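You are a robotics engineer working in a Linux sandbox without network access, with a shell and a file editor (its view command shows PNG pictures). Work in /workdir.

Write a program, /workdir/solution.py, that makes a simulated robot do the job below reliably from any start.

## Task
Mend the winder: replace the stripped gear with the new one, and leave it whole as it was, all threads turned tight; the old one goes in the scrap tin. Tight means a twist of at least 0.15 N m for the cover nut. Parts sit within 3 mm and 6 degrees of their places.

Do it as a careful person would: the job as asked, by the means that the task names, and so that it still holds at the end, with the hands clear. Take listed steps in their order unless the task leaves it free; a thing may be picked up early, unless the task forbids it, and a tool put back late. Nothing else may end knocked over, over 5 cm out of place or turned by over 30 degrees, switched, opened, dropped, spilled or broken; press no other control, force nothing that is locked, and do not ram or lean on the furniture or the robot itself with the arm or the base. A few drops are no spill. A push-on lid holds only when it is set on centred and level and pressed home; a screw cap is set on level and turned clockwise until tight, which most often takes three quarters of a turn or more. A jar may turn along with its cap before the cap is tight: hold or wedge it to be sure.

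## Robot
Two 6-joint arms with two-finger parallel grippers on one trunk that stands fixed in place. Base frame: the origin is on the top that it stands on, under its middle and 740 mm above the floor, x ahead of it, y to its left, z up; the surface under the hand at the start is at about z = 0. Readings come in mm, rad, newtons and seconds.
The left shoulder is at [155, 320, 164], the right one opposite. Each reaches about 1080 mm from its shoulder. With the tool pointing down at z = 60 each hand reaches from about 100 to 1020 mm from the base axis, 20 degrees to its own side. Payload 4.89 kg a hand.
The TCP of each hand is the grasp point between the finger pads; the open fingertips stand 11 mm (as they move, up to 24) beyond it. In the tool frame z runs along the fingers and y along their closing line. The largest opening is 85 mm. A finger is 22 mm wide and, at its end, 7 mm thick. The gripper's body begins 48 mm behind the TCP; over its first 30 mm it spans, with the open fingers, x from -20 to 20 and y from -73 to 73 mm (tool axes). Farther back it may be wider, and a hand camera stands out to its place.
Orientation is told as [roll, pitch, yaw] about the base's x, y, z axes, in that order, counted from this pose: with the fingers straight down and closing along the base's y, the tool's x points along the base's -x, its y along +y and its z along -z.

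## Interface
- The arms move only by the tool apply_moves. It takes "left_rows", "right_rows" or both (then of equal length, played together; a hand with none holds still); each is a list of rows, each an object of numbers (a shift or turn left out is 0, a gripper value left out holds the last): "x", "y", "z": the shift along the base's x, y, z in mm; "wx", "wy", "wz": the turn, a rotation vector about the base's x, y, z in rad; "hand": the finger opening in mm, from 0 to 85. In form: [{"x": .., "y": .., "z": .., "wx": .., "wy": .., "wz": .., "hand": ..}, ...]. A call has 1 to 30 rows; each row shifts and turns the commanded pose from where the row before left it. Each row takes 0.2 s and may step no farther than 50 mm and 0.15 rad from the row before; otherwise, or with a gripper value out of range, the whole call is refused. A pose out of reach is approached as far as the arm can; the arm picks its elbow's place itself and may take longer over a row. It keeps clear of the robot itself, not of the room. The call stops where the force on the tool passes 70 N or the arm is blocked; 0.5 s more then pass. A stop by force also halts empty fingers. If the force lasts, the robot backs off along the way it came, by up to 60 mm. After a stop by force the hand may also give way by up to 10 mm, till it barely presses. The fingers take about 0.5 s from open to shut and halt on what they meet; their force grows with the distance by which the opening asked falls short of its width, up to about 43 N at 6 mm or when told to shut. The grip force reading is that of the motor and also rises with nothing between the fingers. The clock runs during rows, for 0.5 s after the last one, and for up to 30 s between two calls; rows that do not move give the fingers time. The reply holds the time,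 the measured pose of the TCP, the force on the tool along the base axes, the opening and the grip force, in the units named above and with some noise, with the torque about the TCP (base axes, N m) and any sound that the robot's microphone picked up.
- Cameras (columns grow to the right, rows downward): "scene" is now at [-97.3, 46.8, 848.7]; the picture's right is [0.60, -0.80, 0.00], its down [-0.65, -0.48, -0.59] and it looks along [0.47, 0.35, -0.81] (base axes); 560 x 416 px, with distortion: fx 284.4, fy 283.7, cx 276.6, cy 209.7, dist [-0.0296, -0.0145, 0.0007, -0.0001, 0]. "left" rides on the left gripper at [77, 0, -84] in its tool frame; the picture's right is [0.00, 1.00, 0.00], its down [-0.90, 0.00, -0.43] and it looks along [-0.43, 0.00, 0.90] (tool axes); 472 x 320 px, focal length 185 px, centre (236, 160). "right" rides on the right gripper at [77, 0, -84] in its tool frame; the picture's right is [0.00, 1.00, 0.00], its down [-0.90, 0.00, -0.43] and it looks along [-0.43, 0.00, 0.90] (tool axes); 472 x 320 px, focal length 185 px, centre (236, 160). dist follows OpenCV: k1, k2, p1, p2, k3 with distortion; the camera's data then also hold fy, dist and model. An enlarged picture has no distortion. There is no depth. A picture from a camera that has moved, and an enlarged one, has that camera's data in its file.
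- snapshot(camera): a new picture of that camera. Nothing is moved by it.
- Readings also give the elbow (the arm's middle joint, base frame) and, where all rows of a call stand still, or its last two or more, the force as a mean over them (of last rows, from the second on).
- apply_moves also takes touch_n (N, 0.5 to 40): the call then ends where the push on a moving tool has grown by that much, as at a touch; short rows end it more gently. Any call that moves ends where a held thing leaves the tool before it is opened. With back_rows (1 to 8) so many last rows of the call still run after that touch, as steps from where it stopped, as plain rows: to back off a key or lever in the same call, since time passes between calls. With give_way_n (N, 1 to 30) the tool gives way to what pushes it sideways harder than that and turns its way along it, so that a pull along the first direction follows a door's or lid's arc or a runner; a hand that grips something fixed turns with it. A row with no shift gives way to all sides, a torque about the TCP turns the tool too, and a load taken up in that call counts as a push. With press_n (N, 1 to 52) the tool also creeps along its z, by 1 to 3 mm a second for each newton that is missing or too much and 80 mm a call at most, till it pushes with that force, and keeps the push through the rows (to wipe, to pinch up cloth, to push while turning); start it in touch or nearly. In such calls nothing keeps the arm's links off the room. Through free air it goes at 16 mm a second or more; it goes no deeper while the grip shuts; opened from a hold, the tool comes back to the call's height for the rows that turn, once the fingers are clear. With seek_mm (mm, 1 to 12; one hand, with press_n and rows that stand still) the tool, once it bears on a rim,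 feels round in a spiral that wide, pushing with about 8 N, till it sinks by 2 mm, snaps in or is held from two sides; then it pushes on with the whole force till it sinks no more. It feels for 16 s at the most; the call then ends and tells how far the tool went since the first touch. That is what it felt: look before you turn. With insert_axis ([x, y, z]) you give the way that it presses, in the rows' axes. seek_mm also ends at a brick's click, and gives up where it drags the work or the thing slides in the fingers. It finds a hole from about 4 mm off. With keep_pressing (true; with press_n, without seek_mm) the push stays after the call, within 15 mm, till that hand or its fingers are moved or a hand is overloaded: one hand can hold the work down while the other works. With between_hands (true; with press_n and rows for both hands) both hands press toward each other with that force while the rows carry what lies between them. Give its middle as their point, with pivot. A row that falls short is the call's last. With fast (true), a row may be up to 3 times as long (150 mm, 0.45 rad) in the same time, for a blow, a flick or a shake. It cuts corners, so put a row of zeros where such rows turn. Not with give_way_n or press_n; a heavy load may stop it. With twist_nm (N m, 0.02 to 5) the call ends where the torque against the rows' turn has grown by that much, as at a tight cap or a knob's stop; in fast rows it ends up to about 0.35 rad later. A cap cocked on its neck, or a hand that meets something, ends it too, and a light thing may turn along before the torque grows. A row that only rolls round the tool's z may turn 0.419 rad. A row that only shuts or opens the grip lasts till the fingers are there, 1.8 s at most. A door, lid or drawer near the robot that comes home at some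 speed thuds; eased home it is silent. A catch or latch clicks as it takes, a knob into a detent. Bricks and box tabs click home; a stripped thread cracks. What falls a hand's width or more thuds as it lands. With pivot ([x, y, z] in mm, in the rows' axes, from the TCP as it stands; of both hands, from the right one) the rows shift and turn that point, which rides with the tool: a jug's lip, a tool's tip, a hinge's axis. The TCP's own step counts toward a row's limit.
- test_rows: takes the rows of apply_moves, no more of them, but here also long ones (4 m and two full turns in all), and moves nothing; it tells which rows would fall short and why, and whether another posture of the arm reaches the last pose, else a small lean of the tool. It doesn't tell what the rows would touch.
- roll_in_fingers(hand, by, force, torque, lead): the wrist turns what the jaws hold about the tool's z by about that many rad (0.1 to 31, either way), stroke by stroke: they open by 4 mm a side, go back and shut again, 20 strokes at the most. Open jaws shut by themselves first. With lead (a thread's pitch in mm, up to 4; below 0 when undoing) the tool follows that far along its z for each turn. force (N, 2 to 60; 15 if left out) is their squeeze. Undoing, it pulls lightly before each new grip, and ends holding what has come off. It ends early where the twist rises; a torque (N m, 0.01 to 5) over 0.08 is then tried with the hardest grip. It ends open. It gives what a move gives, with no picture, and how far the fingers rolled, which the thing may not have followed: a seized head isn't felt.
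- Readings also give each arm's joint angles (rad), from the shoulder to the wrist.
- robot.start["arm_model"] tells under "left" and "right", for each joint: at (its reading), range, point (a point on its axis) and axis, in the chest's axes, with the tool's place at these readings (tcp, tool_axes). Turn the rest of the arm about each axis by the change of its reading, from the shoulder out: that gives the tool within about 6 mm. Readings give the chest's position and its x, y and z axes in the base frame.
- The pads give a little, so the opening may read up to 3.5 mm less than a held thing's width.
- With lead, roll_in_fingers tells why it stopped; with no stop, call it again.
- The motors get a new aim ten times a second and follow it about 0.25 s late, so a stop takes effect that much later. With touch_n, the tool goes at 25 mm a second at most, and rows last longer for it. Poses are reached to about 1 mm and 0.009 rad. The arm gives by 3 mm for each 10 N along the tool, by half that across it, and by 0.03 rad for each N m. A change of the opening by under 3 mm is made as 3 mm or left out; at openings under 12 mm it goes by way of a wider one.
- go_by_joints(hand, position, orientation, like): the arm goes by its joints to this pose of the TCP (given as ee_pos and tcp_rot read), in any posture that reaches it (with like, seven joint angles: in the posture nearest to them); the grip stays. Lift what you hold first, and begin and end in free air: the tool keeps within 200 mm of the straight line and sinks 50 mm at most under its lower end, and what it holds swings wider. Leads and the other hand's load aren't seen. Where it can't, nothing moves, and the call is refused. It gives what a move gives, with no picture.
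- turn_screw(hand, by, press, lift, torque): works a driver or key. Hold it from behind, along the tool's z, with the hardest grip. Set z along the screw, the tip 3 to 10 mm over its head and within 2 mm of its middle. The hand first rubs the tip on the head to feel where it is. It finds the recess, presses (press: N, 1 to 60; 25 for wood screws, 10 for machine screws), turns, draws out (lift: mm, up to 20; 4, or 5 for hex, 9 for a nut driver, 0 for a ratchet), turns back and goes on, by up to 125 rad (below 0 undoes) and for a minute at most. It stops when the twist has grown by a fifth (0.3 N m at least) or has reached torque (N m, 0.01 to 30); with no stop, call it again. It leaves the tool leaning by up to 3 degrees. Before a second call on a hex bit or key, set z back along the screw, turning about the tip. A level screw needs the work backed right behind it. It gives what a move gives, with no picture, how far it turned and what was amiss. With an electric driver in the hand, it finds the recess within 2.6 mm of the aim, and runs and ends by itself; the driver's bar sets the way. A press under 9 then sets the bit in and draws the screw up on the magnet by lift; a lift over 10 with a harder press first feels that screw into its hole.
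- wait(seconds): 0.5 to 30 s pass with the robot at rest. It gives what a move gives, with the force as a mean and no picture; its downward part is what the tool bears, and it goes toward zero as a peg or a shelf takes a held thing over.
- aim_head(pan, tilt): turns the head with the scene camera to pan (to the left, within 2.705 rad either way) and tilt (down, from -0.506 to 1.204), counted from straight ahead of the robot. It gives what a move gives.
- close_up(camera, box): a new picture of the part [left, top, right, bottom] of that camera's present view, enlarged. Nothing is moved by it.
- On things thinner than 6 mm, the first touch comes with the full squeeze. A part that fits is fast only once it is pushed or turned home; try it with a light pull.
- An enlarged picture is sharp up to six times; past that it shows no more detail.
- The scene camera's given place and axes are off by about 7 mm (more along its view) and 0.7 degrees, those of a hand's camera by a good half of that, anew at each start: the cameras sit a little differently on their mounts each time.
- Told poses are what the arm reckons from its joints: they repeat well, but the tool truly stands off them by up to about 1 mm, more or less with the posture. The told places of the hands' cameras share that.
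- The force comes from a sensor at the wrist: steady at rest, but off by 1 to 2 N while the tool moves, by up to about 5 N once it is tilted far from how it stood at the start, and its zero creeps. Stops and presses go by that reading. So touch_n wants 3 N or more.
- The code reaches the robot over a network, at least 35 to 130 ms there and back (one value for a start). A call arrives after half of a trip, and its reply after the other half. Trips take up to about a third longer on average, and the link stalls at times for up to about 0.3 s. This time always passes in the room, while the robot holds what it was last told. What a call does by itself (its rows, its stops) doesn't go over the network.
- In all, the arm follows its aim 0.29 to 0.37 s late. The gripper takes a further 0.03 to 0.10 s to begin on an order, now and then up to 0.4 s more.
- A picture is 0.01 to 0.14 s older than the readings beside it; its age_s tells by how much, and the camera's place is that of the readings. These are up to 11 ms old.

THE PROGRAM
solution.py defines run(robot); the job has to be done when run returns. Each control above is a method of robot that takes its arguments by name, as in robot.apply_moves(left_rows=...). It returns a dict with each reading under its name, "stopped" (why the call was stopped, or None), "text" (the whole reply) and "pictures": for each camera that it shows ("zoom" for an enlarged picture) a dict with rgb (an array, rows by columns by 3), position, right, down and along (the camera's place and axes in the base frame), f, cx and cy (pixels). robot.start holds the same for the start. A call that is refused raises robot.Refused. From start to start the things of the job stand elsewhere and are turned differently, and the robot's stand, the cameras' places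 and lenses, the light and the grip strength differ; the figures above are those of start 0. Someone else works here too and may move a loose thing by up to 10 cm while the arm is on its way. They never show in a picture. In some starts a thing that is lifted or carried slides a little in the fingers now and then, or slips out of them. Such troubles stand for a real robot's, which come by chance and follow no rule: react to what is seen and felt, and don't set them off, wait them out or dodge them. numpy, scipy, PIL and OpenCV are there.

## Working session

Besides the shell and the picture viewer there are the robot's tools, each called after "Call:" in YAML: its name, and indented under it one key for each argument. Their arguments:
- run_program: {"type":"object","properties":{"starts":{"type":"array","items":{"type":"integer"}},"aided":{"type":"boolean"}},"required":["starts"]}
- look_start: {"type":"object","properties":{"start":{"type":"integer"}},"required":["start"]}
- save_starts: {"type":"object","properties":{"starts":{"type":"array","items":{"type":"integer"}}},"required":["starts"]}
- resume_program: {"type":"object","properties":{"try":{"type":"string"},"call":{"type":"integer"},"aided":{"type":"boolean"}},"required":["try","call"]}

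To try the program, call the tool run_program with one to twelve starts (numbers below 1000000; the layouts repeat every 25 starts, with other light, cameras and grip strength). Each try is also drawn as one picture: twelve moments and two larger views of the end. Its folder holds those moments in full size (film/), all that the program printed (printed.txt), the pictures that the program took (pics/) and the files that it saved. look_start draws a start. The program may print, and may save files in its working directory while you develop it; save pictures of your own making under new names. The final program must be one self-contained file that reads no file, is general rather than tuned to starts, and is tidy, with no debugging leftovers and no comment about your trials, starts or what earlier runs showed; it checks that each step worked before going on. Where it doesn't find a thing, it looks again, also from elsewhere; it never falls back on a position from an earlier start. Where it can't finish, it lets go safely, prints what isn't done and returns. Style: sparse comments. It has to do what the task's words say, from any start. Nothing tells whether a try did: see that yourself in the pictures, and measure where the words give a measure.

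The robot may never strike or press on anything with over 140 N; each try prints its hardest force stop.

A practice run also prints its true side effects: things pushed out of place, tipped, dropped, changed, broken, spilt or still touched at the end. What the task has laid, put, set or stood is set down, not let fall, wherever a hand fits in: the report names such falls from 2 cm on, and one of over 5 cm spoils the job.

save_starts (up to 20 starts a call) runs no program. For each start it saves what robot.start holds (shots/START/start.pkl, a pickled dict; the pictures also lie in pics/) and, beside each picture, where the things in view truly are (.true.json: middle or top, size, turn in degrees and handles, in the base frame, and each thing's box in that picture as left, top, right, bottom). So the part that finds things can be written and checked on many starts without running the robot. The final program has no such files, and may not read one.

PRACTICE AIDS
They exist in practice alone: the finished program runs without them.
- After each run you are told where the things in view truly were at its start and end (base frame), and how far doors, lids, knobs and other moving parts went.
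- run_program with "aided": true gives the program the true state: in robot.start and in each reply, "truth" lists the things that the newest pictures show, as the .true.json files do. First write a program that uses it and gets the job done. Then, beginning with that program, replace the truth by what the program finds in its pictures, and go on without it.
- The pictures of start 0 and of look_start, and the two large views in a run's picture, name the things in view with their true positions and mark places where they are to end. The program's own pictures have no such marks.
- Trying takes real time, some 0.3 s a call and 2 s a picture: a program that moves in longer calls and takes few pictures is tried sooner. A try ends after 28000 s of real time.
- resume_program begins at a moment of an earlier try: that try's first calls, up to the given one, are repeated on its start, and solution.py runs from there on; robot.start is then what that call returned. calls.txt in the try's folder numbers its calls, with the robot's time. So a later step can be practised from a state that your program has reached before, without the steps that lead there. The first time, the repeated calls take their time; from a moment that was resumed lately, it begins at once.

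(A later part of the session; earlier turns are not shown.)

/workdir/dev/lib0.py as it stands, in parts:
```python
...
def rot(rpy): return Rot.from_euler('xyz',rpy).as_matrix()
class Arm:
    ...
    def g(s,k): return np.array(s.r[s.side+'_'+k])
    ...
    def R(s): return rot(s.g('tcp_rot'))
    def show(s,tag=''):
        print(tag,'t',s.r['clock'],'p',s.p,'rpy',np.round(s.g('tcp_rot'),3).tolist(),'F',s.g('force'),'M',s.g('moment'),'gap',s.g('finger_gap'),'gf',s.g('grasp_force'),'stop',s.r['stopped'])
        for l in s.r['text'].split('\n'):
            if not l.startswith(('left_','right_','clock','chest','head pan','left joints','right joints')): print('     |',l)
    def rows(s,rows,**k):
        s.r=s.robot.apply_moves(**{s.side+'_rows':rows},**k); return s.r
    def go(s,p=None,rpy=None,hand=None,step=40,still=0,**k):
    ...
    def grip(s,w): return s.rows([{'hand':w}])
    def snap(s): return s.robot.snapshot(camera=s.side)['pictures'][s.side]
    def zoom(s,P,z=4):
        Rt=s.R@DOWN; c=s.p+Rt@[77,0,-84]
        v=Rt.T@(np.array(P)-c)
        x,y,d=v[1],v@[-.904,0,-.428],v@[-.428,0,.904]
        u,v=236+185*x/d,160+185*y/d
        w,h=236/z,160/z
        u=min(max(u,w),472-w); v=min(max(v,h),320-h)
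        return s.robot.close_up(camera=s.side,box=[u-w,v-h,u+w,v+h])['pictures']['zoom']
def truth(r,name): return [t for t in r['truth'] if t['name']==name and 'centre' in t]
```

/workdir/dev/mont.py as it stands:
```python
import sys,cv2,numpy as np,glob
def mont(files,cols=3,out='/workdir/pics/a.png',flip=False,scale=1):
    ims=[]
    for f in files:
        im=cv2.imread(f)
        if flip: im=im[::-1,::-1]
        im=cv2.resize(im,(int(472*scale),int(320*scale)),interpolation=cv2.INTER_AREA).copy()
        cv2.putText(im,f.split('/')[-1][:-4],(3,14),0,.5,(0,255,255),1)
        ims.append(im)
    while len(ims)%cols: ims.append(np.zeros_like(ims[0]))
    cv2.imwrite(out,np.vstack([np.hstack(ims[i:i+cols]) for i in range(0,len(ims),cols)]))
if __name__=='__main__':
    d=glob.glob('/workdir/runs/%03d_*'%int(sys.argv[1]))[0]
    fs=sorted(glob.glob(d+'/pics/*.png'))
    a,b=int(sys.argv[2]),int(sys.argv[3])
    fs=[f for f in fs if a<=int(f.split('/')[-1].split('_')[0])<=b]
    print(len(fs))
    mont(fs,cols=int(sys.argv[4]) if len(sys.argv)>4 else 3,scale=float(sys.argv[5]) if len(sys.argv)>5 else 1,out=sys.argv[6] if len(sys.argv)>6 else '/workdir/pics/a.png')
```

View /workdir/pics/a.png

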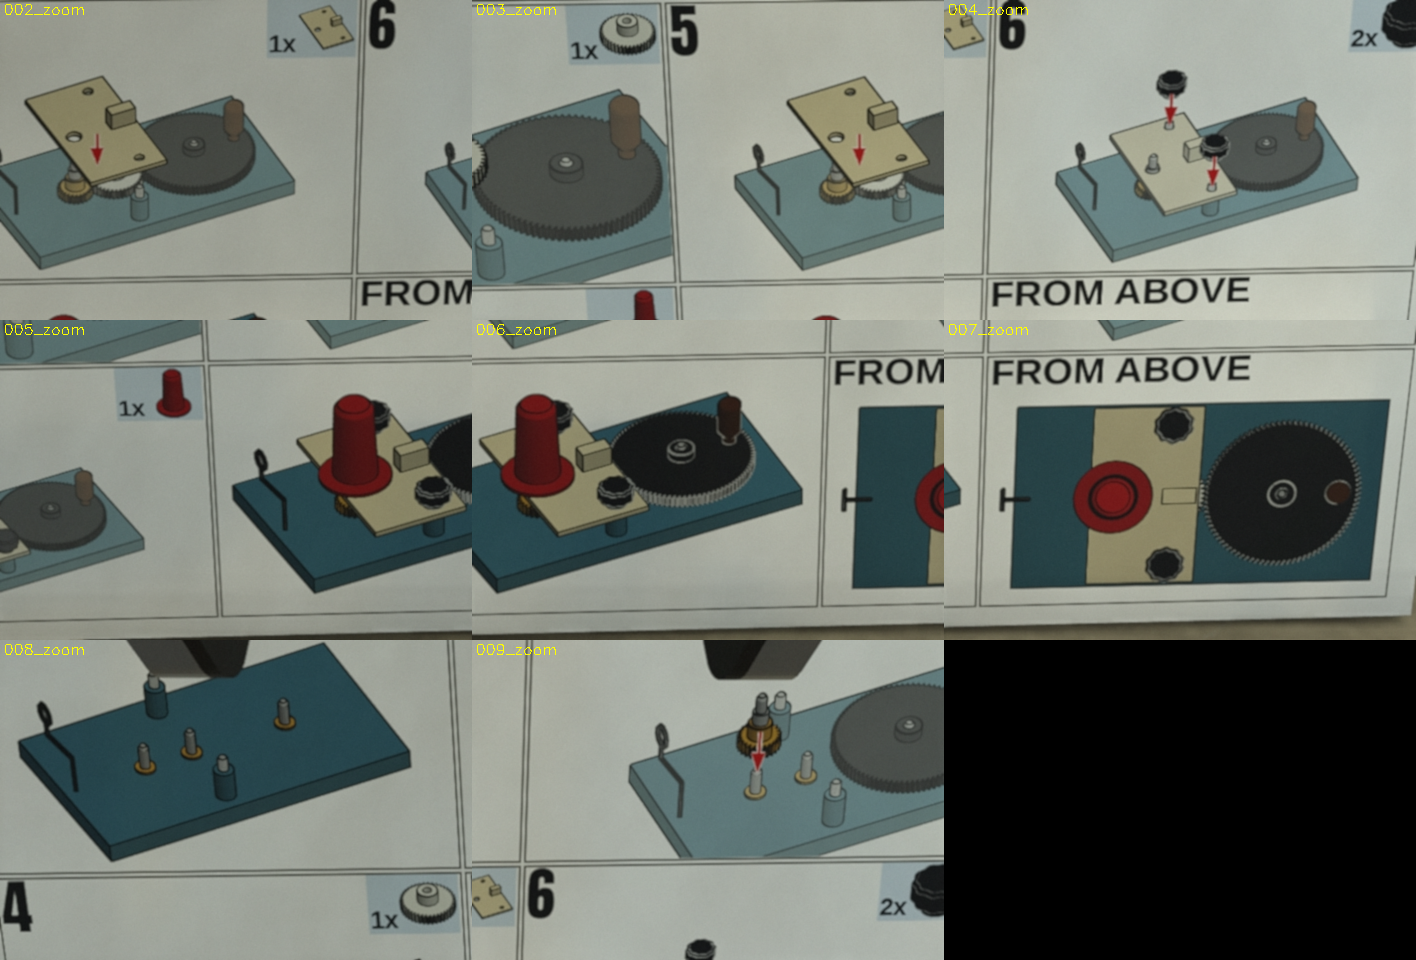

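View /workdir/pics/b.png

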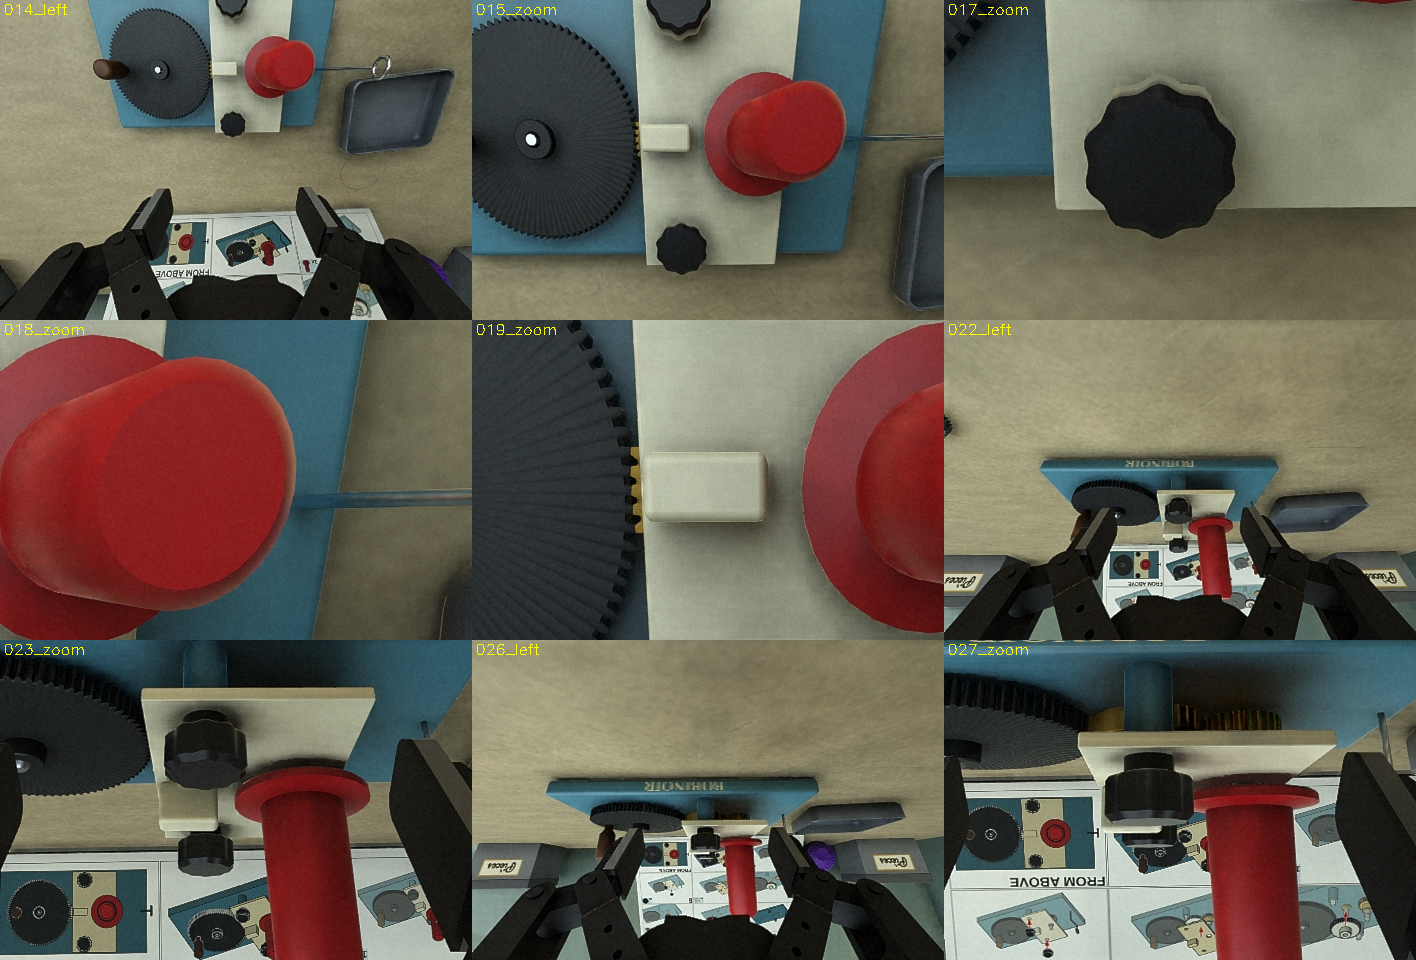

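```bash
cd /workdir; cat > dev/e2.py <<'EOF'
def tr(r,*names):
    for t in r['truth']:
        if t['name'] in names and 'centre' in t: print('      T',t['name'],t['centre'],t['yaw'],t['tilt'])
def run(robot):
    L=Arm(robot,'left'); R=Arm(robot,'right')
    R.go([400,-350,350],[0,0,0])
    X,Y=310,150
    L.go([X,Y+40,300],[0,0,0]); L.go([X,Y+40,160],[0,0,0],hand=60,still=2); L.show()
    L.go([X,Y+40,105],[0,0,0],still=2); L.show()
    L.grip(0); L.show('grip'); L.snap()
    for i in range(8):
        L.rows([{'z':2},{'z':0},{'z':0}]); L.show('pull')
    L.go([X,Y+40,170]); L.show(); r=robot.snapshot(camera='left'); tr(r,'winding core','spindle pinion','ball winder')
    L.zoom([X,Y+40,60],3)
    L.go([420,-50,170]); L.go([420,-50,60]); L.go([420,-50,45],touch_n=4); L.show('set')
    L.grip(60); L.go([420,-50,170]); 
    L.go([X+60,Y,170]); L.go([X+30,Y+40,120]); L.snap(); L.zoom([X,Y+40,60],6)
    L.go([X+54,Y,110],hand=45); L.go([X+54,Y,66],still=2); L.show('nut')
    L.grip(0); L.show('grip'); L.snap()
    for i in range(6):
        L.rows([{'wz':0.1},{'z':0},{'z':0}]); L.show('turn')
    r=robot.snapshot(camera='left'); tr(r,'cover nut','ball winder')
EOF
cat dev/lib0.py dev/e2.py > solution.py
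```

```text
(no output)
```

Call:
run_program:
  starts: [5]
  aided: true

```text
start 5: the program ran to its end; ended at 46 s after 37 calls; force stops 0; side effects: winder cover is still touched; winder nut is still touched; picture: runs/006_start5/film.png
truly, at the start (base frame, mm): crank wheel middle [310.0, 70.0, 46.0], turned -90.0 degrees; gear middle [181.0, -79.0, 11.0], turned 135.0 degrees; gear cover middle [310.0, 167.0, 55.0], turned -90.0 degrees; cover nut middle [256.0, 150.0, 58.0], turned -90.0 degrees; cover nut middle [364.0, 150.0, 58.0], turned -90.0 degrees; winding core middle [310.0, 190.0, 91.0], turned -90.0 degrees; stripped gear middle [310.0, 150.0, 31.0], turned -90.0 degrees; scrap tin top [365.0, 361.0, 4.0], turned -83.0 degrees; spares box middle [690.0, 690.0, 60.0], turned -86.0 degrees; practice yarn middle [690.0, 500.0, 44.0], turned -76.0 degrees; leaflet middle [634.0, 183.0, 133.0], turned -88.0 degrees; scrap tin middle [365.0, 361.0, 12.0], turned -83.0 degrees; ball winder middle [310.0, 135.0, 55.0], turned -90.0 degrees
truly, at the end (base frame, mm): crank wheel middle [310.0, 73.0, 46.0], turned -90.0 degrees; spindle pinion middle [310.0, 193.0, 43.0], turned -93.0 degrees; gear middle [181.0, -79.0, 11.0], turned 135.0 degrees; gear cover middle [310.0, 170.0, 55.0], turned -90.0 degrees; cover nut middle [256.0, 153.0, 58.0], turned -88.0 degrees; cover nut middle [364.0, 153.0, 58.0], turned -71.0 degrees; winding core middle [420.0, -48.0, 39.0], turned -90.0 degrees; stripped gear middle [310.0, 153.0, 31.0], turned -90.0 degrees; scrap tin top [365.0, 361.0, 4.0], turned -83.0 degrees; ball winder middle [310.0, 138.0, 55.0], turned -90.0 degrees; scrap tin middle [365.0, 361.0, 12.0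], turned -83.0 degrees; leaflet middle [634.0, 183.0, 133.0], turned -88.0 degrees; spares box middle [690.0, -420.0, 60.0], turned -93.0 degrees
p 33.1 gf 40.7 stop None
pull t 16.5 p [309.6 190.3 106.5] rpy [0.002, 0.002, 0.003] F [  0.   -1.3 -18.8] M [ 0.02 -0.14  0.03] gap 33.1 gf 40.9 stop None
pull t 17.9 p [309.6 190.1 109.1] rpy [0.002, 0.003, 0.003] F [ -0.7  -2.6 -19.8] M [ 0.1  -0.09  0.01] gap 33.1 gf 40.5 stop None
pull t 19.2 p [310.6 189.7 111.2] rpy [0.002, 0.002, 0.003] F [ -0.2  -3.1 -19.9] M [ 0.07 -0.07 -0.01] gap 33.1 gf 40.6 stop None
pull t 20.7 p [311.  190.4 122.5] rpy [0.0, 0.002, 0.003] F [0.4 0.6 0.3] M [-0.11  0.04  0.02] gap 33.1 gf 40.3 stop None
     | heard: pop
pull t 22.0 p [309.8 190.5 123.4] rpy [0.0, 0.003, 0.003] F [ 0.3 -0.3 -0.4] M [0.04 0.03 0.01] gap 33.1 gf 40.6 stop None
 t 23.2 p [310.  189.9 167.9] rpy [0.0, 0.003, 0.003] F [ 0.6  0.4 -0.1] M [-0.07  0.06  0.01] gap 33.1 gf 40.5 stop None
      T winding core [310.0, 191.0, 153.0] -90.0 1
      T ball winder [310.0, 138.0, 55.0] -90.0 0
set t 28.2 p [420.1 -49.   53.9] rpy [0.0, 0.003, 0.003] F [ 0.2 -0.2  0.4] M [0.02 0.01 0.03] gap 33.1 gf 40.8 stop stopped in row 1 (left hand): the force on the tool changed by as much as was asked; the commanded pose now lies on the row's line, as far along as the tool got
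     | stopped in row 1 (left hand): the force on the tool changed by as much as was asked; the commanded pose now lies on the row's line, as far along as the tool got
nut t 36.7 p [364.7 150.5  69.5] rpy [0.009, 0.0, 0.005] F [-1.7  0.6 11.1] M [0.27 0.12 0.07] gap 46.1 gf 2.1 stop None
grip t 38.1 p [365.5 151.9  72.1] rpy [0.005, 0.0, 0.007] F [-2.3  5.4 16.1] M [0.05 0.04 0.05] gap 26.9 gf 40.6 stop None
turn t 39.5 p [365.9 152.1  72. ] rpy [0.004, -0.001, 0.098] F [-0.6  8.  17.4] M [ 0.05 -0.06 -0.23] gap 26.9 gf 40.9 stop None
turn t 40.9 p [365.3 152.2  72. ] rpy [-0.002, -0.003, 0.194] F [-1.5  8.2 18. ] M [-0.03  0.07 -0.26] gap 26.4 gf 40.7 stop None
turn t 42.2 p [365.9 152.3  72.1] rpy [-0.004, 0.0, 0.3] F [-2.5  8.2 18.1] M [-0.01 -0.16 -0.1 ] gap 25.9 gf 40.7 stop None
turn t 43.6 p [365.8 152.4  72.1] rpy [-0.002, 0.0, 0.405] F [-1.7 12.2 18.9] M [-0.03 -0.11 -0.07] gap 25.9 gf 40.9 stop None
turn t 44.9 p [365.7 152.6  72.2] rpy [-0.002, -0.004, 0.504] F [-0.6 12.4 18.9] M [-0.08  0.18 -0.04] gap 25.9 gf 41.1 stop None
turn t 46.3 p [365.6 152.7  72.2] rpy [0.0, 0.0, 0.6] F [-1.5 11.3 18.3] M [ 0.11 -0.03 -0.04] gap 25.7 gf 40.9 stop None
      T cover nut [256.0, 153.0, 58.0] -88.0 0
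      T cover nut [364.0, 153.0, 58.0] -71.0 0
      T ball winder [310.0, 138.0, 55.0] -90.0 0
```

```bash
cd /workdir; head -14 runs/006_start5/printed.txt; cat runs/006_start5/calls.txt | tr '\n' ';'; python3 dev/mont.py 6 1 99
```

```text
 t 7.7 p [310.6 189.9 160.3] rpy [-0.001, -0.001, -0.002] F [ 0.3 -0.7  0.4] M [0.07 0.04 0.02] gap 60.5 gf 0.2 stop None
 t 9.2 p [310.  190.4 105. ] rpy [0.002, 0.003, 0.003] F [0.1 0.  0.7] M [-0.03  0.    0.04] gap 60.5 gf 0.0 stop None
grip t 11.0 p [310.1 190.2 105.3] rpy [0.0, 0.003, 0.003] F [-0.7 -0.3  2.9] M [0.05 0.   0.03] gap 33.1 gf 40.3 stop None
pull t 12.5 p [310.  190.4 106.1] rpy [0.0, 0.002, 0.003] F [-0.3 -0.4 -2.6] M [ 0.02 -0.1   0.03] gap 33.1 gf 40.8 stop None
pull t 13.8 p [309.9 190.4 106.1] rpy [0.002, 0.002, 0.003] F [ 0.3 -0.8 -9.9] M [-0.01 -0.12  0.03] gap 33.1 gf 40.6 stop None
pull t 15.2 p [309.8 190.4 106.2] rpy [0.002, 0.002, 0.003] F [  0.5  -1.3 -13.5] M [ 0.06 -0.11  0.03] gap 33.1 gf 40.7 stop None
pull t 16.5 p [309.6 190.3 106.5] rpy [0.002, 0.002, 0.003] F [  0.   -1.3 -18.8] M [ 0.02 -0.14  0.03] gap 33.1 gf 40.9 stop None
pull t 17.9 p [309.6 190.1 109.1] rpy [0.002, 0.003, 0.003] F [ -0.7  -2.6 -19.8] M [ 0.1  -0.09  0.01] gap 33.1 gf 40.5 stop None
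pull t 19.2 p [310.6 189.7 111.2] rpy [0.002, 0.002, 0.003] F [ -0.2  -3.1 -19.9] M [ 0.07 -0.07 -0.01] gap 33.1 gf 40.6 stop None
pull t 20.7 p [311.  190.4 122.5] rpy [0.0, 0.002, 0.003] F [0.4 0.6 0.3] M [-0.11  0.04  0.02] gap 33.1 gf 40.3 stop None
     | heard: pop
pull t 22.0 p [309.8 190.5 123.4] rpy [0.0, 0.003, 0.003] F [ 0.3 -0.3 -0.4] M [0.04 0.03 0.01] gap 33.1 gf 40.6 stop None
 t 23.2 p [310.  189.9 167.9] rpy [0.0, 0.003, 0.003] F [ 0.6  0.4 -0.1] M [-0.07  0.06  0.01] gap 33.1 gf 40.5 stop None
      T winding core [310.0, 191.0, 153.0] -90.0 1
1 2.5 s apply_moves;2 5.7 s apply_moves;3 7.7 s apply_moves;4 9.2 s apply_moves;5 11.0 s apply_moves;6 11.1 s snapshot;7 12.5 s apply_moves;8 13.8 s apply_moves;9 15.2 s apply_moves;10 16.5 s apply_moves;11 17.9 s apply_moves;12 19.2 s apply_moves;13 20.7 s apply_moves;14 22.0 s apply_moves;15 23.2 s apply_moves;16 23.3 s snapshot;17 23.4 s close_up;18 25.6 s apply_moves;19 26.9 s apply_moves;20 28.2 s apply_moves;21 29.3 s apply_moves;22 30.7 s apply_moves;23 32.6 s apply_moves;24 33.8 s apply_moves;25 33.9 s snapshot;26 34.0 s close_up;27 35.1 s apply_moves;28 36.7 s apply_moves;29 38.1 s apply_moves;30 38.2 s snapshot;31 39.5 s apply_moves;32 40.9 s apply_moves;33 42.2 s apply_moves;34 43.6 s apply_moves;35 44.9 s apply_moves;36 46.3 s apply_moves;37 46.4 s snapshot;7
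```

View /workdir/pics/a.png

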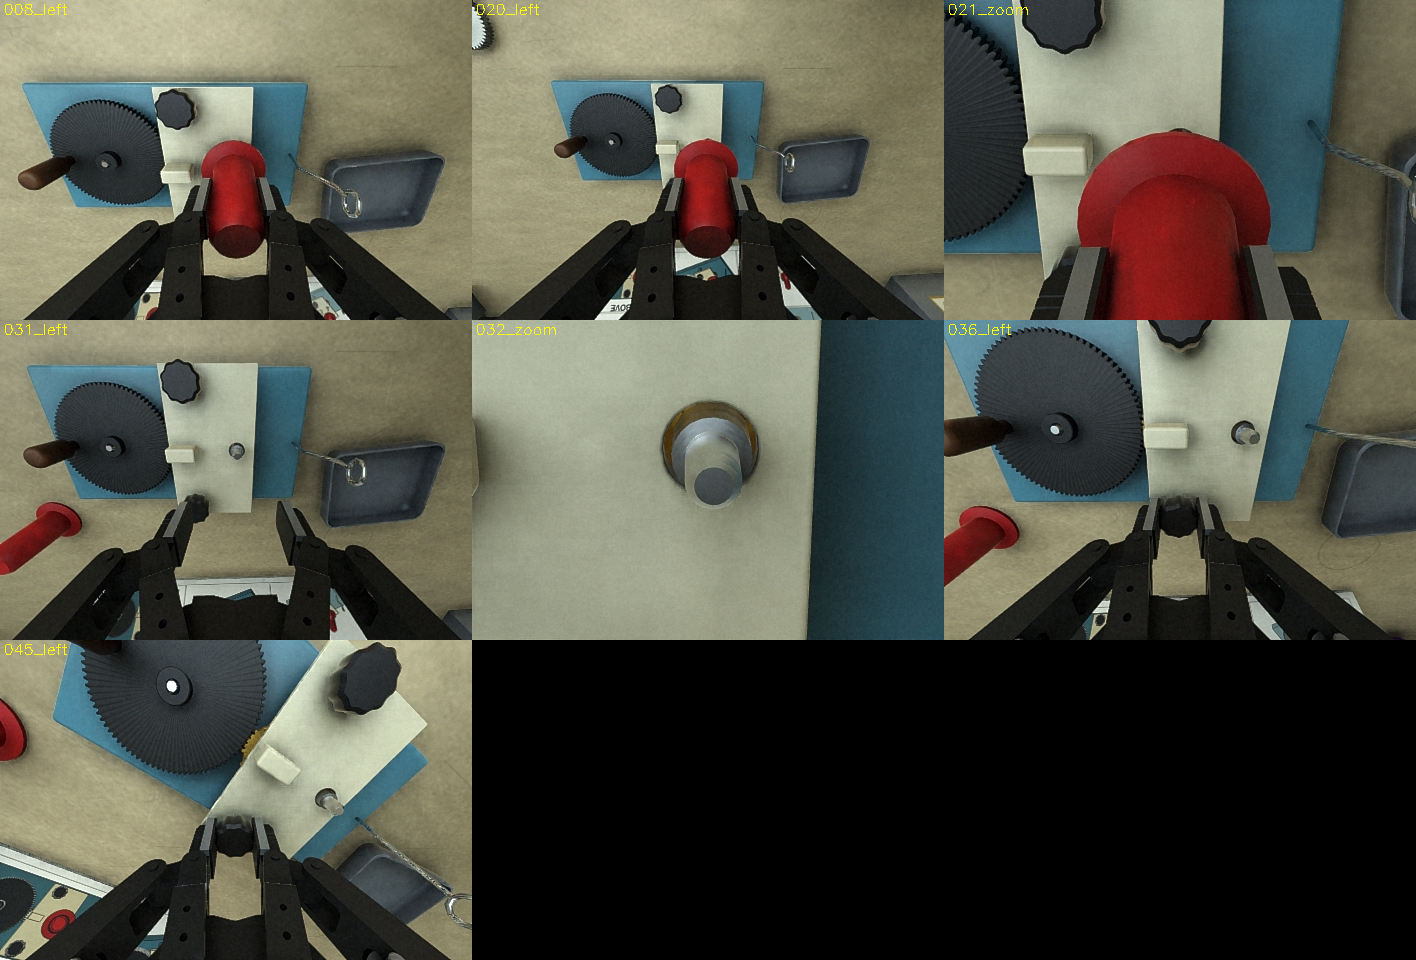

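```bash
cd /workdir; cat >> dev/lib0.py <<'EOF'
def tr(r,*names):
    for t in r['truth']:
        if t['name'] in names and 'centre' in t: print('      T',t['name'],t['centre'],t['yaw'],t['tilt'])
def T(robot,*names,cam='left'):
    r=robot.snapshot(camera=cam); tr(r,*names); return r
EOF
cat > dev/e3.py <<'EOF'
def run(robot):
    L=Arm(robot,'left'); R=Arm(robot,'right')
    X,Y=310,153
    L.grip(40); L.go([X+54,Y,77],[0,0,0],still=1); L.show()
    for i in range(4):
        L.r=robot.roll_in_fingers(hand='left',by=-6.28,force=20,lead=-1.25); L.show('roll')
        T(robot,'cover nut','ball winder')
        if L.g('finger_gap')<29: break
EOF
cat dev/lib0.py dev/e3.py > solution.py
```

```text
(no output)
```

Call:
resume_program:
  try: "runs/006_start5"
  call: 37
  aided: true

```text
start 5: the program ran to its end; ended at 199 s after 10 calls; force stops 0; side effects: none; picture: runs/007_start5/film.png
truly, at the start (base frame, mm): crank wheel middle [310.0, 70.0, 46.0], turned -90.0 degrees; gear middle [181.0, -79.0, 11.0], turned 135.0 degrees; gear cover middle [310.0, 167.0, 55.0], turned -90.0 degrees; cover nut middle [256.0, 150.0, 58.0], turned -90.0 degrees; cover nut middle [364.0, 150.0, 58.0], turned -90.0 degrees; winding core middle [310.0, 190.0, 91.0], turned -90.0 degrees; stripped gear middle [310.0, 150.0, 31.0], turned -90.0 degrees; scrap tin top [365.0, 361.0, 4.0], turned -83.0 degrees; spares box middle [690.0, 690.0, 60.0], turned -86.0 degrees; practice yarn middle [690.0, 500.0, 44.0], turned -76.0 degrees; leaflet middle [634.0, 183.0, 133.0], turned -88.0 degrees; scrap tin middle [365.0, 361.0, 12.0], turned -83.0 degrees; ball winder middle [310.0, 135.0, 55.0], turned -90.0 degrees
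truly, at the end (base frame, mm): crank wheel middle [310.0, 73.0, 46.0], turned -90.0 degrees; spindle pinion middle [310.0, 193.0, 43.0], turned -93.0 degrees; gear middle [181.0, -79.0, 11.0], turned 135.0 degrees; gear cover middle [310.0, 170.0, 55.0], turned -90.0 degrees; cover nut middle [256.0, 153.0, 58.0], turned -86.0 degrees; cover nut middle [364.0, 153.0, 63.0], turned -72.0 degrees; winding core middle [420.0, -48.0, 39.0], turned -90.0 degrees; scrap tin top [365.0, 361.0, 4.0], turned -83.0 degrees; ball winder middle [310.0, 138.0, 55.0], turned -90.0 degrees; scrap tin middle [365.0, 361.0, 12.0], turned -83.0 degrees; leaflet middle [634.0, 183.0, 133.0], turned -88.0 degrees; spares box middle [690.0, -420.0, 60.0], turned -93.0 degrees
 t 50.4 p [362.7 150.5  71.2] rpy [0.0, 0.0, 0.002] F [ 0.2 -0.1  0.3] M [0.01 0.02 0.02] gap 39.6 gf 0.1 stop None
roll t 87.0 p [364.4 151.8  73.2] rpy [-0.003, 0.014, -0.003] F [-0.3 -0.7  0.4] M [ 0.07 -0.07  0.03] gap 38.4 gf 0.1 stop None
     | fingers rolled: -6.283
     | strokes: 4
      T cover nut [256.0, 153.0, 58.0] -86.0 0
      T cover nut [364.0, 153.0, 59.0] -72.0 0
      T ball winder [310.0, 138.0, 55.0] -90.0 0
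roll t 123.6 p [364.  152.   74.3] rpy [-0.017, 0.019, -0.006] F [0.5 0.3 0.7] M [-0.06  0.04  0.01] gap 38.4 gf 0.0 stop None
     | fingers rolled: -6.283
     | strokes: 4
      T cover nut [256.0, 153.0, 58.0] -86.0 0
      T cover nut [364.0, 153.0, 61.0] -72.0 0
      T ball winder [310.0, 138.0, 55.0] -90.0 0
roll t 161.2 p [364.5 152.   75.3] rpy [-0.017, 0.014, -0.005] F [0.2 0.1 1.1] M [-0.02  0.    0.  ] gap 38.4 gf 0.1 stop None
     | fingers rolled: -6.283
     | strokes: 4
      T cover nut [256.0, 153.0, 58.0] -86.0 0
      T cover nut [364.0, 153.0, 62.0] -72.0 0
      T ball winder [310.0, 138.0, 55.0] -90.0 0
roll t 199.3 p [364.4 151.9  76.6] rpy [-0.017, 0.009, -0.003] F [ 0.6 -0.1  0.2] M [-0.01  0.06  0.  ] gap 38.4 gf 0.1 stop None
     | fingers rolled: -6.283
     | strokes: 4
      T cover nut [256.0, 153.0, 58.0] -86.0 0
      T cover nut [364.0, 153.0, 63.0] -72.0 0
      T ball winder [310.0, 138.0, 55.0] -90.0 0
```

```bash
cd /workdir; cat > dev/e3.py <<'EOF'
def run(robot):
    L=Arm(robot,'left'); R=Arm(robot,'right')
    X,Y=310,153
    L.go([X+54,Y,81],[0,0,0],still=1); L.show()
    for i in range(6):
        L.r=robot.roll_in_fingers(hand='left',by=-6.28,force=20,lead=-1.25); L.show('roll')
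        T(robot,'cover nut','ball winder')
        if L.g('finger_gap')<29: break
    L.rows([{'z':20}]); L.show(); T(robot,'cover nut'); L.zoom([X+54,Y,70],4)
EOF
cat dev/lib0.py dev/e3.py > solution.py; cat runs/007_start5/calls.txt | tail -3
```

```text
45 161.3 s snapshot
46 199.3 s roll_in_fingers
47 199.4 s snapshot
```

Call:
resume_program:
  try: "runs/007_start5"
  call: 47
  aided: true

```text
start 5: the program ran to its end; ended at 247 s after 8 calls; force stops 0; side effects: winder nut is still touched; picture: runs/008_start5/film.png
truly, at the start (base frame, mm): crank wheel middle [310.0, 70.0, 46.0], turned -90.0 degrees; gear middle [181.0, -79.0, 11.0], turned 135.0 degrees; gear cover middle [310.0, 167.0, 55.0], turned -90.0 degrees; cover nut middle [256.0, 150.0, 58.0], turned -90.0 degrees; cover nut middle [364.0, 150.0, 58.0], turned -90.0 degrees; winding core middle [310.0, 190.0, 91.0], turned -90.0 degrees; stripped gear middle [310.0, 150.0, 31.0], turned -90.0 degrees; scrap tin top [365.0, 361.0, 4.0], turned -83.0 degrees; spares box middle [690.0, 690.0, 60.0], turned -86.0 degrees; practice yarn middle [690.0, 500.0, 44.0], turned -76.0 degrees; leaflet middle [634.0, 183.0, 133.0], turned -88.0 degrees; scrap tin middle [365.0, 361.0, 12.0], turned -83.0 degrees; ball winder middle [310.0, 135.0, 55.0], turned -90.0 degrees
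truly, at the end (base frame, mm): crank wheel middle [310.0, 73.0, 46.0], turned -90.0 degrees; spindle pinion middle [310.0, 193.0, 43.0], turned -93.0 degrees; gear middle [181.0, -79.0, 11.0], turned 135.0 degrees; gear cover middle [310.0, 170.0, 55.0], turned -90.0 degrees; cover nut middle [256.0, 153.0, 58.0], turned -86.0 degrees; cover nut middle [364.0, 153.0, 89.0], turned 57.0 degrees; winding core middle [420.0, -48.0, 39.0], turned -90.0 degrees; stripped gear middle [310.0, 153.0, 31.0], turned -90.0 degrees; scrap tin top [365.0, 361.0, 4.0], turned -83.0 degrees; ball winder middle [310.0, 138.0, 55.0], turned -90.0 degrees; scrap tin middle [365.0, 361.0, 12.0], turned -83.0 degrees; leaflet middle [634.0, 183.0, 133.0], turned -88.0 degrees; spares box middle [690.0, -420.0, 60.0], turned -93.0 degrees
 t 200.6 p [364.2 152.4  80.8] rpy [-0.007, 0.002, -0.004] F [-0.4  0.4 -0.5] M [-0.07 -0.07  0.01] gap 38.4 gf 0.1 stop None
roll t 236.7 p [364.7 151.8  82.4] rpy [-0.003, 0.004, -0.007] F [1.2 0.1 1. ] M [-0.03  0.14  0.02] gap 38.9 gf 0.1 stop None
     | fingers rolled: -6.283
     | strokes: 4
      T cover nut [256.0, 153.0, 58.0] -86.0 0
      T cover nut [364.0, 153.0, 64.0] -73.0 0
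      T ball winder [310.0, 138.0, 55.0] -90.0 0
roll t 245.6 p [363.9 152.2  87.2] rpy [0.007, 0.001, 2.258] F [ 0.5  0.2 -0.2] M [-0.03  0.05  0.  ] gap 25.7 gf 40.6 stop it has come off its thread and is still held
     | fingers rolled: -2.269
     | strokes: 2
     | stopped: it has come off its thread and is still held
      T cover nut [256.0, 153.0, 58.0] -86.0 0
      T cover nut [364.0, 153.0, 69.0] 57.0 1
      T ball winder [310.0, 138.0, 55.0] -90.0 0
 t 246.6 p [363.9 152.2 107.3] rpy [0.007, 0.001, 2.258] F [ 0.8  0.6 -0.5] M [-0.09  0.1   0.01] gap 25.7 gf 40.3 stop None
      T cover nut [256.0, 153.0, 58.0] -86.0 0
      T cover nut [364.0, 153.0, 89.0] 57.0 1
```

```bash
cd /workdir; for d in runs/00*; do echo $d; ls -l --time-style=full-iso $d | awk '{print $7,$9}'; done; ls -l --time-style=full-iso dev runs/008_start5/pics| awk '{print $7,$9}' | tail -30; python3 dev/mont.py 8 50 99
```

```text
runs/002_start1
 
21:21:22.630263085 pics
runs/004_start5
 
00:00:00.000000000 calls.txt
21:24:50.594253745 film
00:00:00.000000000 film.png
21:24:41.436170810 pics
21:24:34.906254450 printed.txt
21:24:27.065088662 solution.py
runs/005_start5
 
00:00:00.000000000 calls.txt
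21:26:55.606248131 film
00:00:00.000000000 film.png
21:26:46.692298167 pics
21:26:44.878669782 printed.txt
21:26:04.253195032 solution.py
runs/006_start5
 
00:00:00.000000000 calls.txt
21:33:34.390230222 film
00:00:00.000000000 film.png
21:31:17.650236363 pics
21:31:17.662236363 printed.txt
21:27:49.482688457 solution.py
runs/007_start5
 
00:00:00.000000000 calls.txt
21:56:37.082168127 film
00:00:00.000000000 film.png
21:55:51.957088656 pics
21:55:51.966170153 printed.txt
21:34:41.909636065 solution.py
runs/008_start5
 
00:00:00.000000000 calls.txt
22:20:53.754102710 film
00:00:00.000000000 film.png
22:19:37.127352424 pics
22:19:35.638106218 printed.txt
21:58:21.309974992 solution.py
 
 
21:25:42.798251401 e1.py
21:27:28.322246662 e2.py
21:57:12.902166519 e3.py
21:34:16.778933539 lib0.py
21:25:42.806251401 mont.py
 
 
 
00:00:00.000000000 062_left.json
00:00:00.000000000 062_left.png
00:00:00.000000000 066_left.json
00:00:00.000000000 066_left.png
00:00:00.000000000 068_left.json
00:00:00.000000000 068_left.png
00:00:00.000000000 070_left.json
00:00:00.000000000 070_left.png
00:00:00.000000000 071_zoom.json
00:00:00.000000000 071_zoom.png
5
```

```bash
cd /workdir; python3 -c "
import pickle
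for s in range(25):
    d=pickle.load(open(f'shots/{s}/start.pkl','rb'))
    import numpy as np
    o=[]
    for c in ('left','right'):
        p=d['pictures'][c]; o.append((p['f'],p['cx'],p['cy'],p.get('dist'),np.round(p['position']-np.array(d[c+'_ee_pos']),1).tolist()))
    print(s,o, d['pictures']['scene']['f'], d['arm_model']['left']['point'][0])
" | head -12
cat > dev/e4.py <<'EOF'
def run(robot):
    L=Arm(robot,'left'); R=Arm(robot,'right')
    w=truth(robot.start,'ball winder')[0]['centre']; X,Y=w[0],w[1]+15
    c=L.p.copy(); cr=0
    def go(p,yaw=None,still=0,**k):
        nonlocal c,cr
        d=np.array(p,float)-c; dy=0 if yaw is None else yaw-cr
        roll=np.linalg.norm(d)<1e-6
        n=max(1,math.ceil(np.linalg.norm(d)/49),math.ceil(abs(dy)/(0.41 if roll else .149)))
        t=L.r['clock']
        L.rows([dict(x=d[0]/n,y=d[1]/n,z=d[2]/n,wz=dy/n)]*n+[{'x':0}]*still,**k)
        c=np.array(p,float); cr+=dy
        print('n',n,'dt %.1f'%(L.r['clock']-t),'err',L.p-c,np.round(L.g('tcp_rot')-[0,0,cr],3).tolist(),'F',L.g('force'),L.g('moment'),'q6',L.g('joint angles')[6],L.r['stopped'])
    def pics():
        L.snap()
    R.go([400,-300,350])
    go([X+60,Y,300]); pics()
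    go([X+30,Y,175]); pics()
    for i in range(3): go(c)
    for d in ([.3,0,0],[.3,0,0],[.3,0,0],[0,.5,0],[0,.5,0],[0,-1,0],[0,0,1],[0,0,-1]): go(c+d)
    for i in range(3): go(c+L.p*0+np.array([X+30,Y,175])-L.p); print('   closed loop',L.p-[X+30,Y,175])
    go(c,1.5); pics(); go(c,-1.5); pics(); 
    go(c,-2.5); go(c,2.4); pics()
    for v in (.45,.6,1.2):
        try:
            t=L.r['clock']; n=int(4.8/v); L.rows([{'wz':-v}]*n,fast=True); L.show('fast %.2f %.1f'%(v,L.r['clock']-t)); L.rows([{'wz':v}]*n,fast=True)
        except robot.Refused as e: print(e)
    try:
        t=L.r['clock']; L.rows([{'wz':-.4,'z':.1}]*3); L.show('roll+z %.1f'%(L.r['clock']-t))
    except robot.Refused as e: print(e)
    try:
        t=L.r['clock']; L.rows([{'wz':-.4,'hand':40}]*3); L.show('roll+hand %.1f'%(L.r['clock']-t))
    except robot.Refused as e: print(e)
    for h in (25,35,25,0):
        t=L.r['clock']; L.rows([{'hand':h}]); L.show('hand %.1f'%(L.r['clock']-t))
    L.go([X,Y+40,170],[0,0,0]); L.go(None,[0,0,-1.57],hand=60); L.show()
    print(robot.test_rows(left_rows=[{'z':-65}])['text'])
    for tilt in (.5,.7):
      for yaw in (0,1.57):
        Rm=rot([tilt,0,0])@rot([0,0,yaw]); tgt=np.array([X,Y-7,66])-24*(Rm@[0,0,-1])+[0,0,65]
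        w=Rot.from_matrix(Rm@R.R.T).as_rotvec(); d=tgt-R.p
        print(tilt,yaw,robot.test_rows(right_rows=[dict(z=d[2],wx=w[0],wy=w[1],wz=w[2]),dict(x=d[0]),dict(y=d[1]-60),dict(y=20),dict(y=20),dict(y=20),dict(y=20),dict(y=20)])['text'])
EOF
cat dev/lib0.py dev/e4.py > solution.py
```

```text
0 [(185.2, 236.0, 160.0, None, [-76.6, -0.5, 84.6]), (185.2, 236.0, 160.0, None, [-76.1, 0.1, 84.9])] 284.4 [60.0, 420.0, 0.0]
1 [(185.2, 236.0, 160.0, None, [-76.1, 0.2, 84.8]), (185.2, 236.0, 160.0, None, [-77.6, 0.6, 85.1])] 267.5 [60.0, 420.0, 0.0]
2 [(185.2, 236.0, 160.0, None, [-76.6, 0.4, 84.7]), (185.2, 236.0, 160.0, None, [-77.2, 0.3, 84.9])] 295.8 [60.0, 420.0, 0.0]
3 [(185.2, 236.0, 160.0, None, [-76.3, 0.5, 84.5]), (185.2, 236.0, 160.0, None, [-77.4, 0.5, 85.2])] 313.4 [60.0, 420.0, 0.0]
4 [(185.2, 236.0, 160.0, None, [-76.7, -0.4, 84.5]), (185.2, 236.0, 160.0, None, [-76.3, 0.0, 85.1])] 281.6 [60.0, 420.0, 0.0]
5 [(185.2, 236.0, 160.0, None, [-77.3, 0.6, 84.4]), (185.2, 236.0, 160.0, None, [-77.6, -0.6, 85.1])] 276.4 [60.0, 420.0, 0.0]
6 [(185.2, 236.0, 160.0, None, [-77.0, 0.4, 84.6]), (185.2, 236.0, 160.0, None, [-77.4, -0.3, 85.0])] 315.0 [60.0, 420.0, 0.0]
7 [(185.2, 236.0, 160.0, None, [-77.1, 0.6, 84.8]), (185.2, 236.0, 160.0, None, [-77.8, 0.1, 85.2])] 289.9 [60.0, 420.0, 0.0]
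8 [(185.2, 236.0, 160.0, None, [-77.2, 0.0, 84.6]), (185.2, 236.0, 160.0, None, [-76.7, -0.7, 84.9])] 301.4 [60.0, 420.0, 0.0]
9 [(185.2, 236.0, 160.0, None, [-76.9, -0.6, 84.7]), (185.2, 236.0, 160.0, None, [-75.9, -0.3, 85.1])] 297.0 [60.0, 420.0, 0.0]
10 [(185.2, 236.0, 160.0, None, [-77.3, 0.2, 84.5]), (185.2, 236.0, 160.0, None, [-77.5, -0.5, 85.1])] 286.1 [60.0, 420.0, 0.0]
11 [(185.2, 236.0, 160.0, None, [-77.3, 0.2, 84.7]), (185.2, 236.0, 160.0, None, [-77.1, -0.3, 84.9])] 290.2 [60.0, 420.0, 0.0]
```

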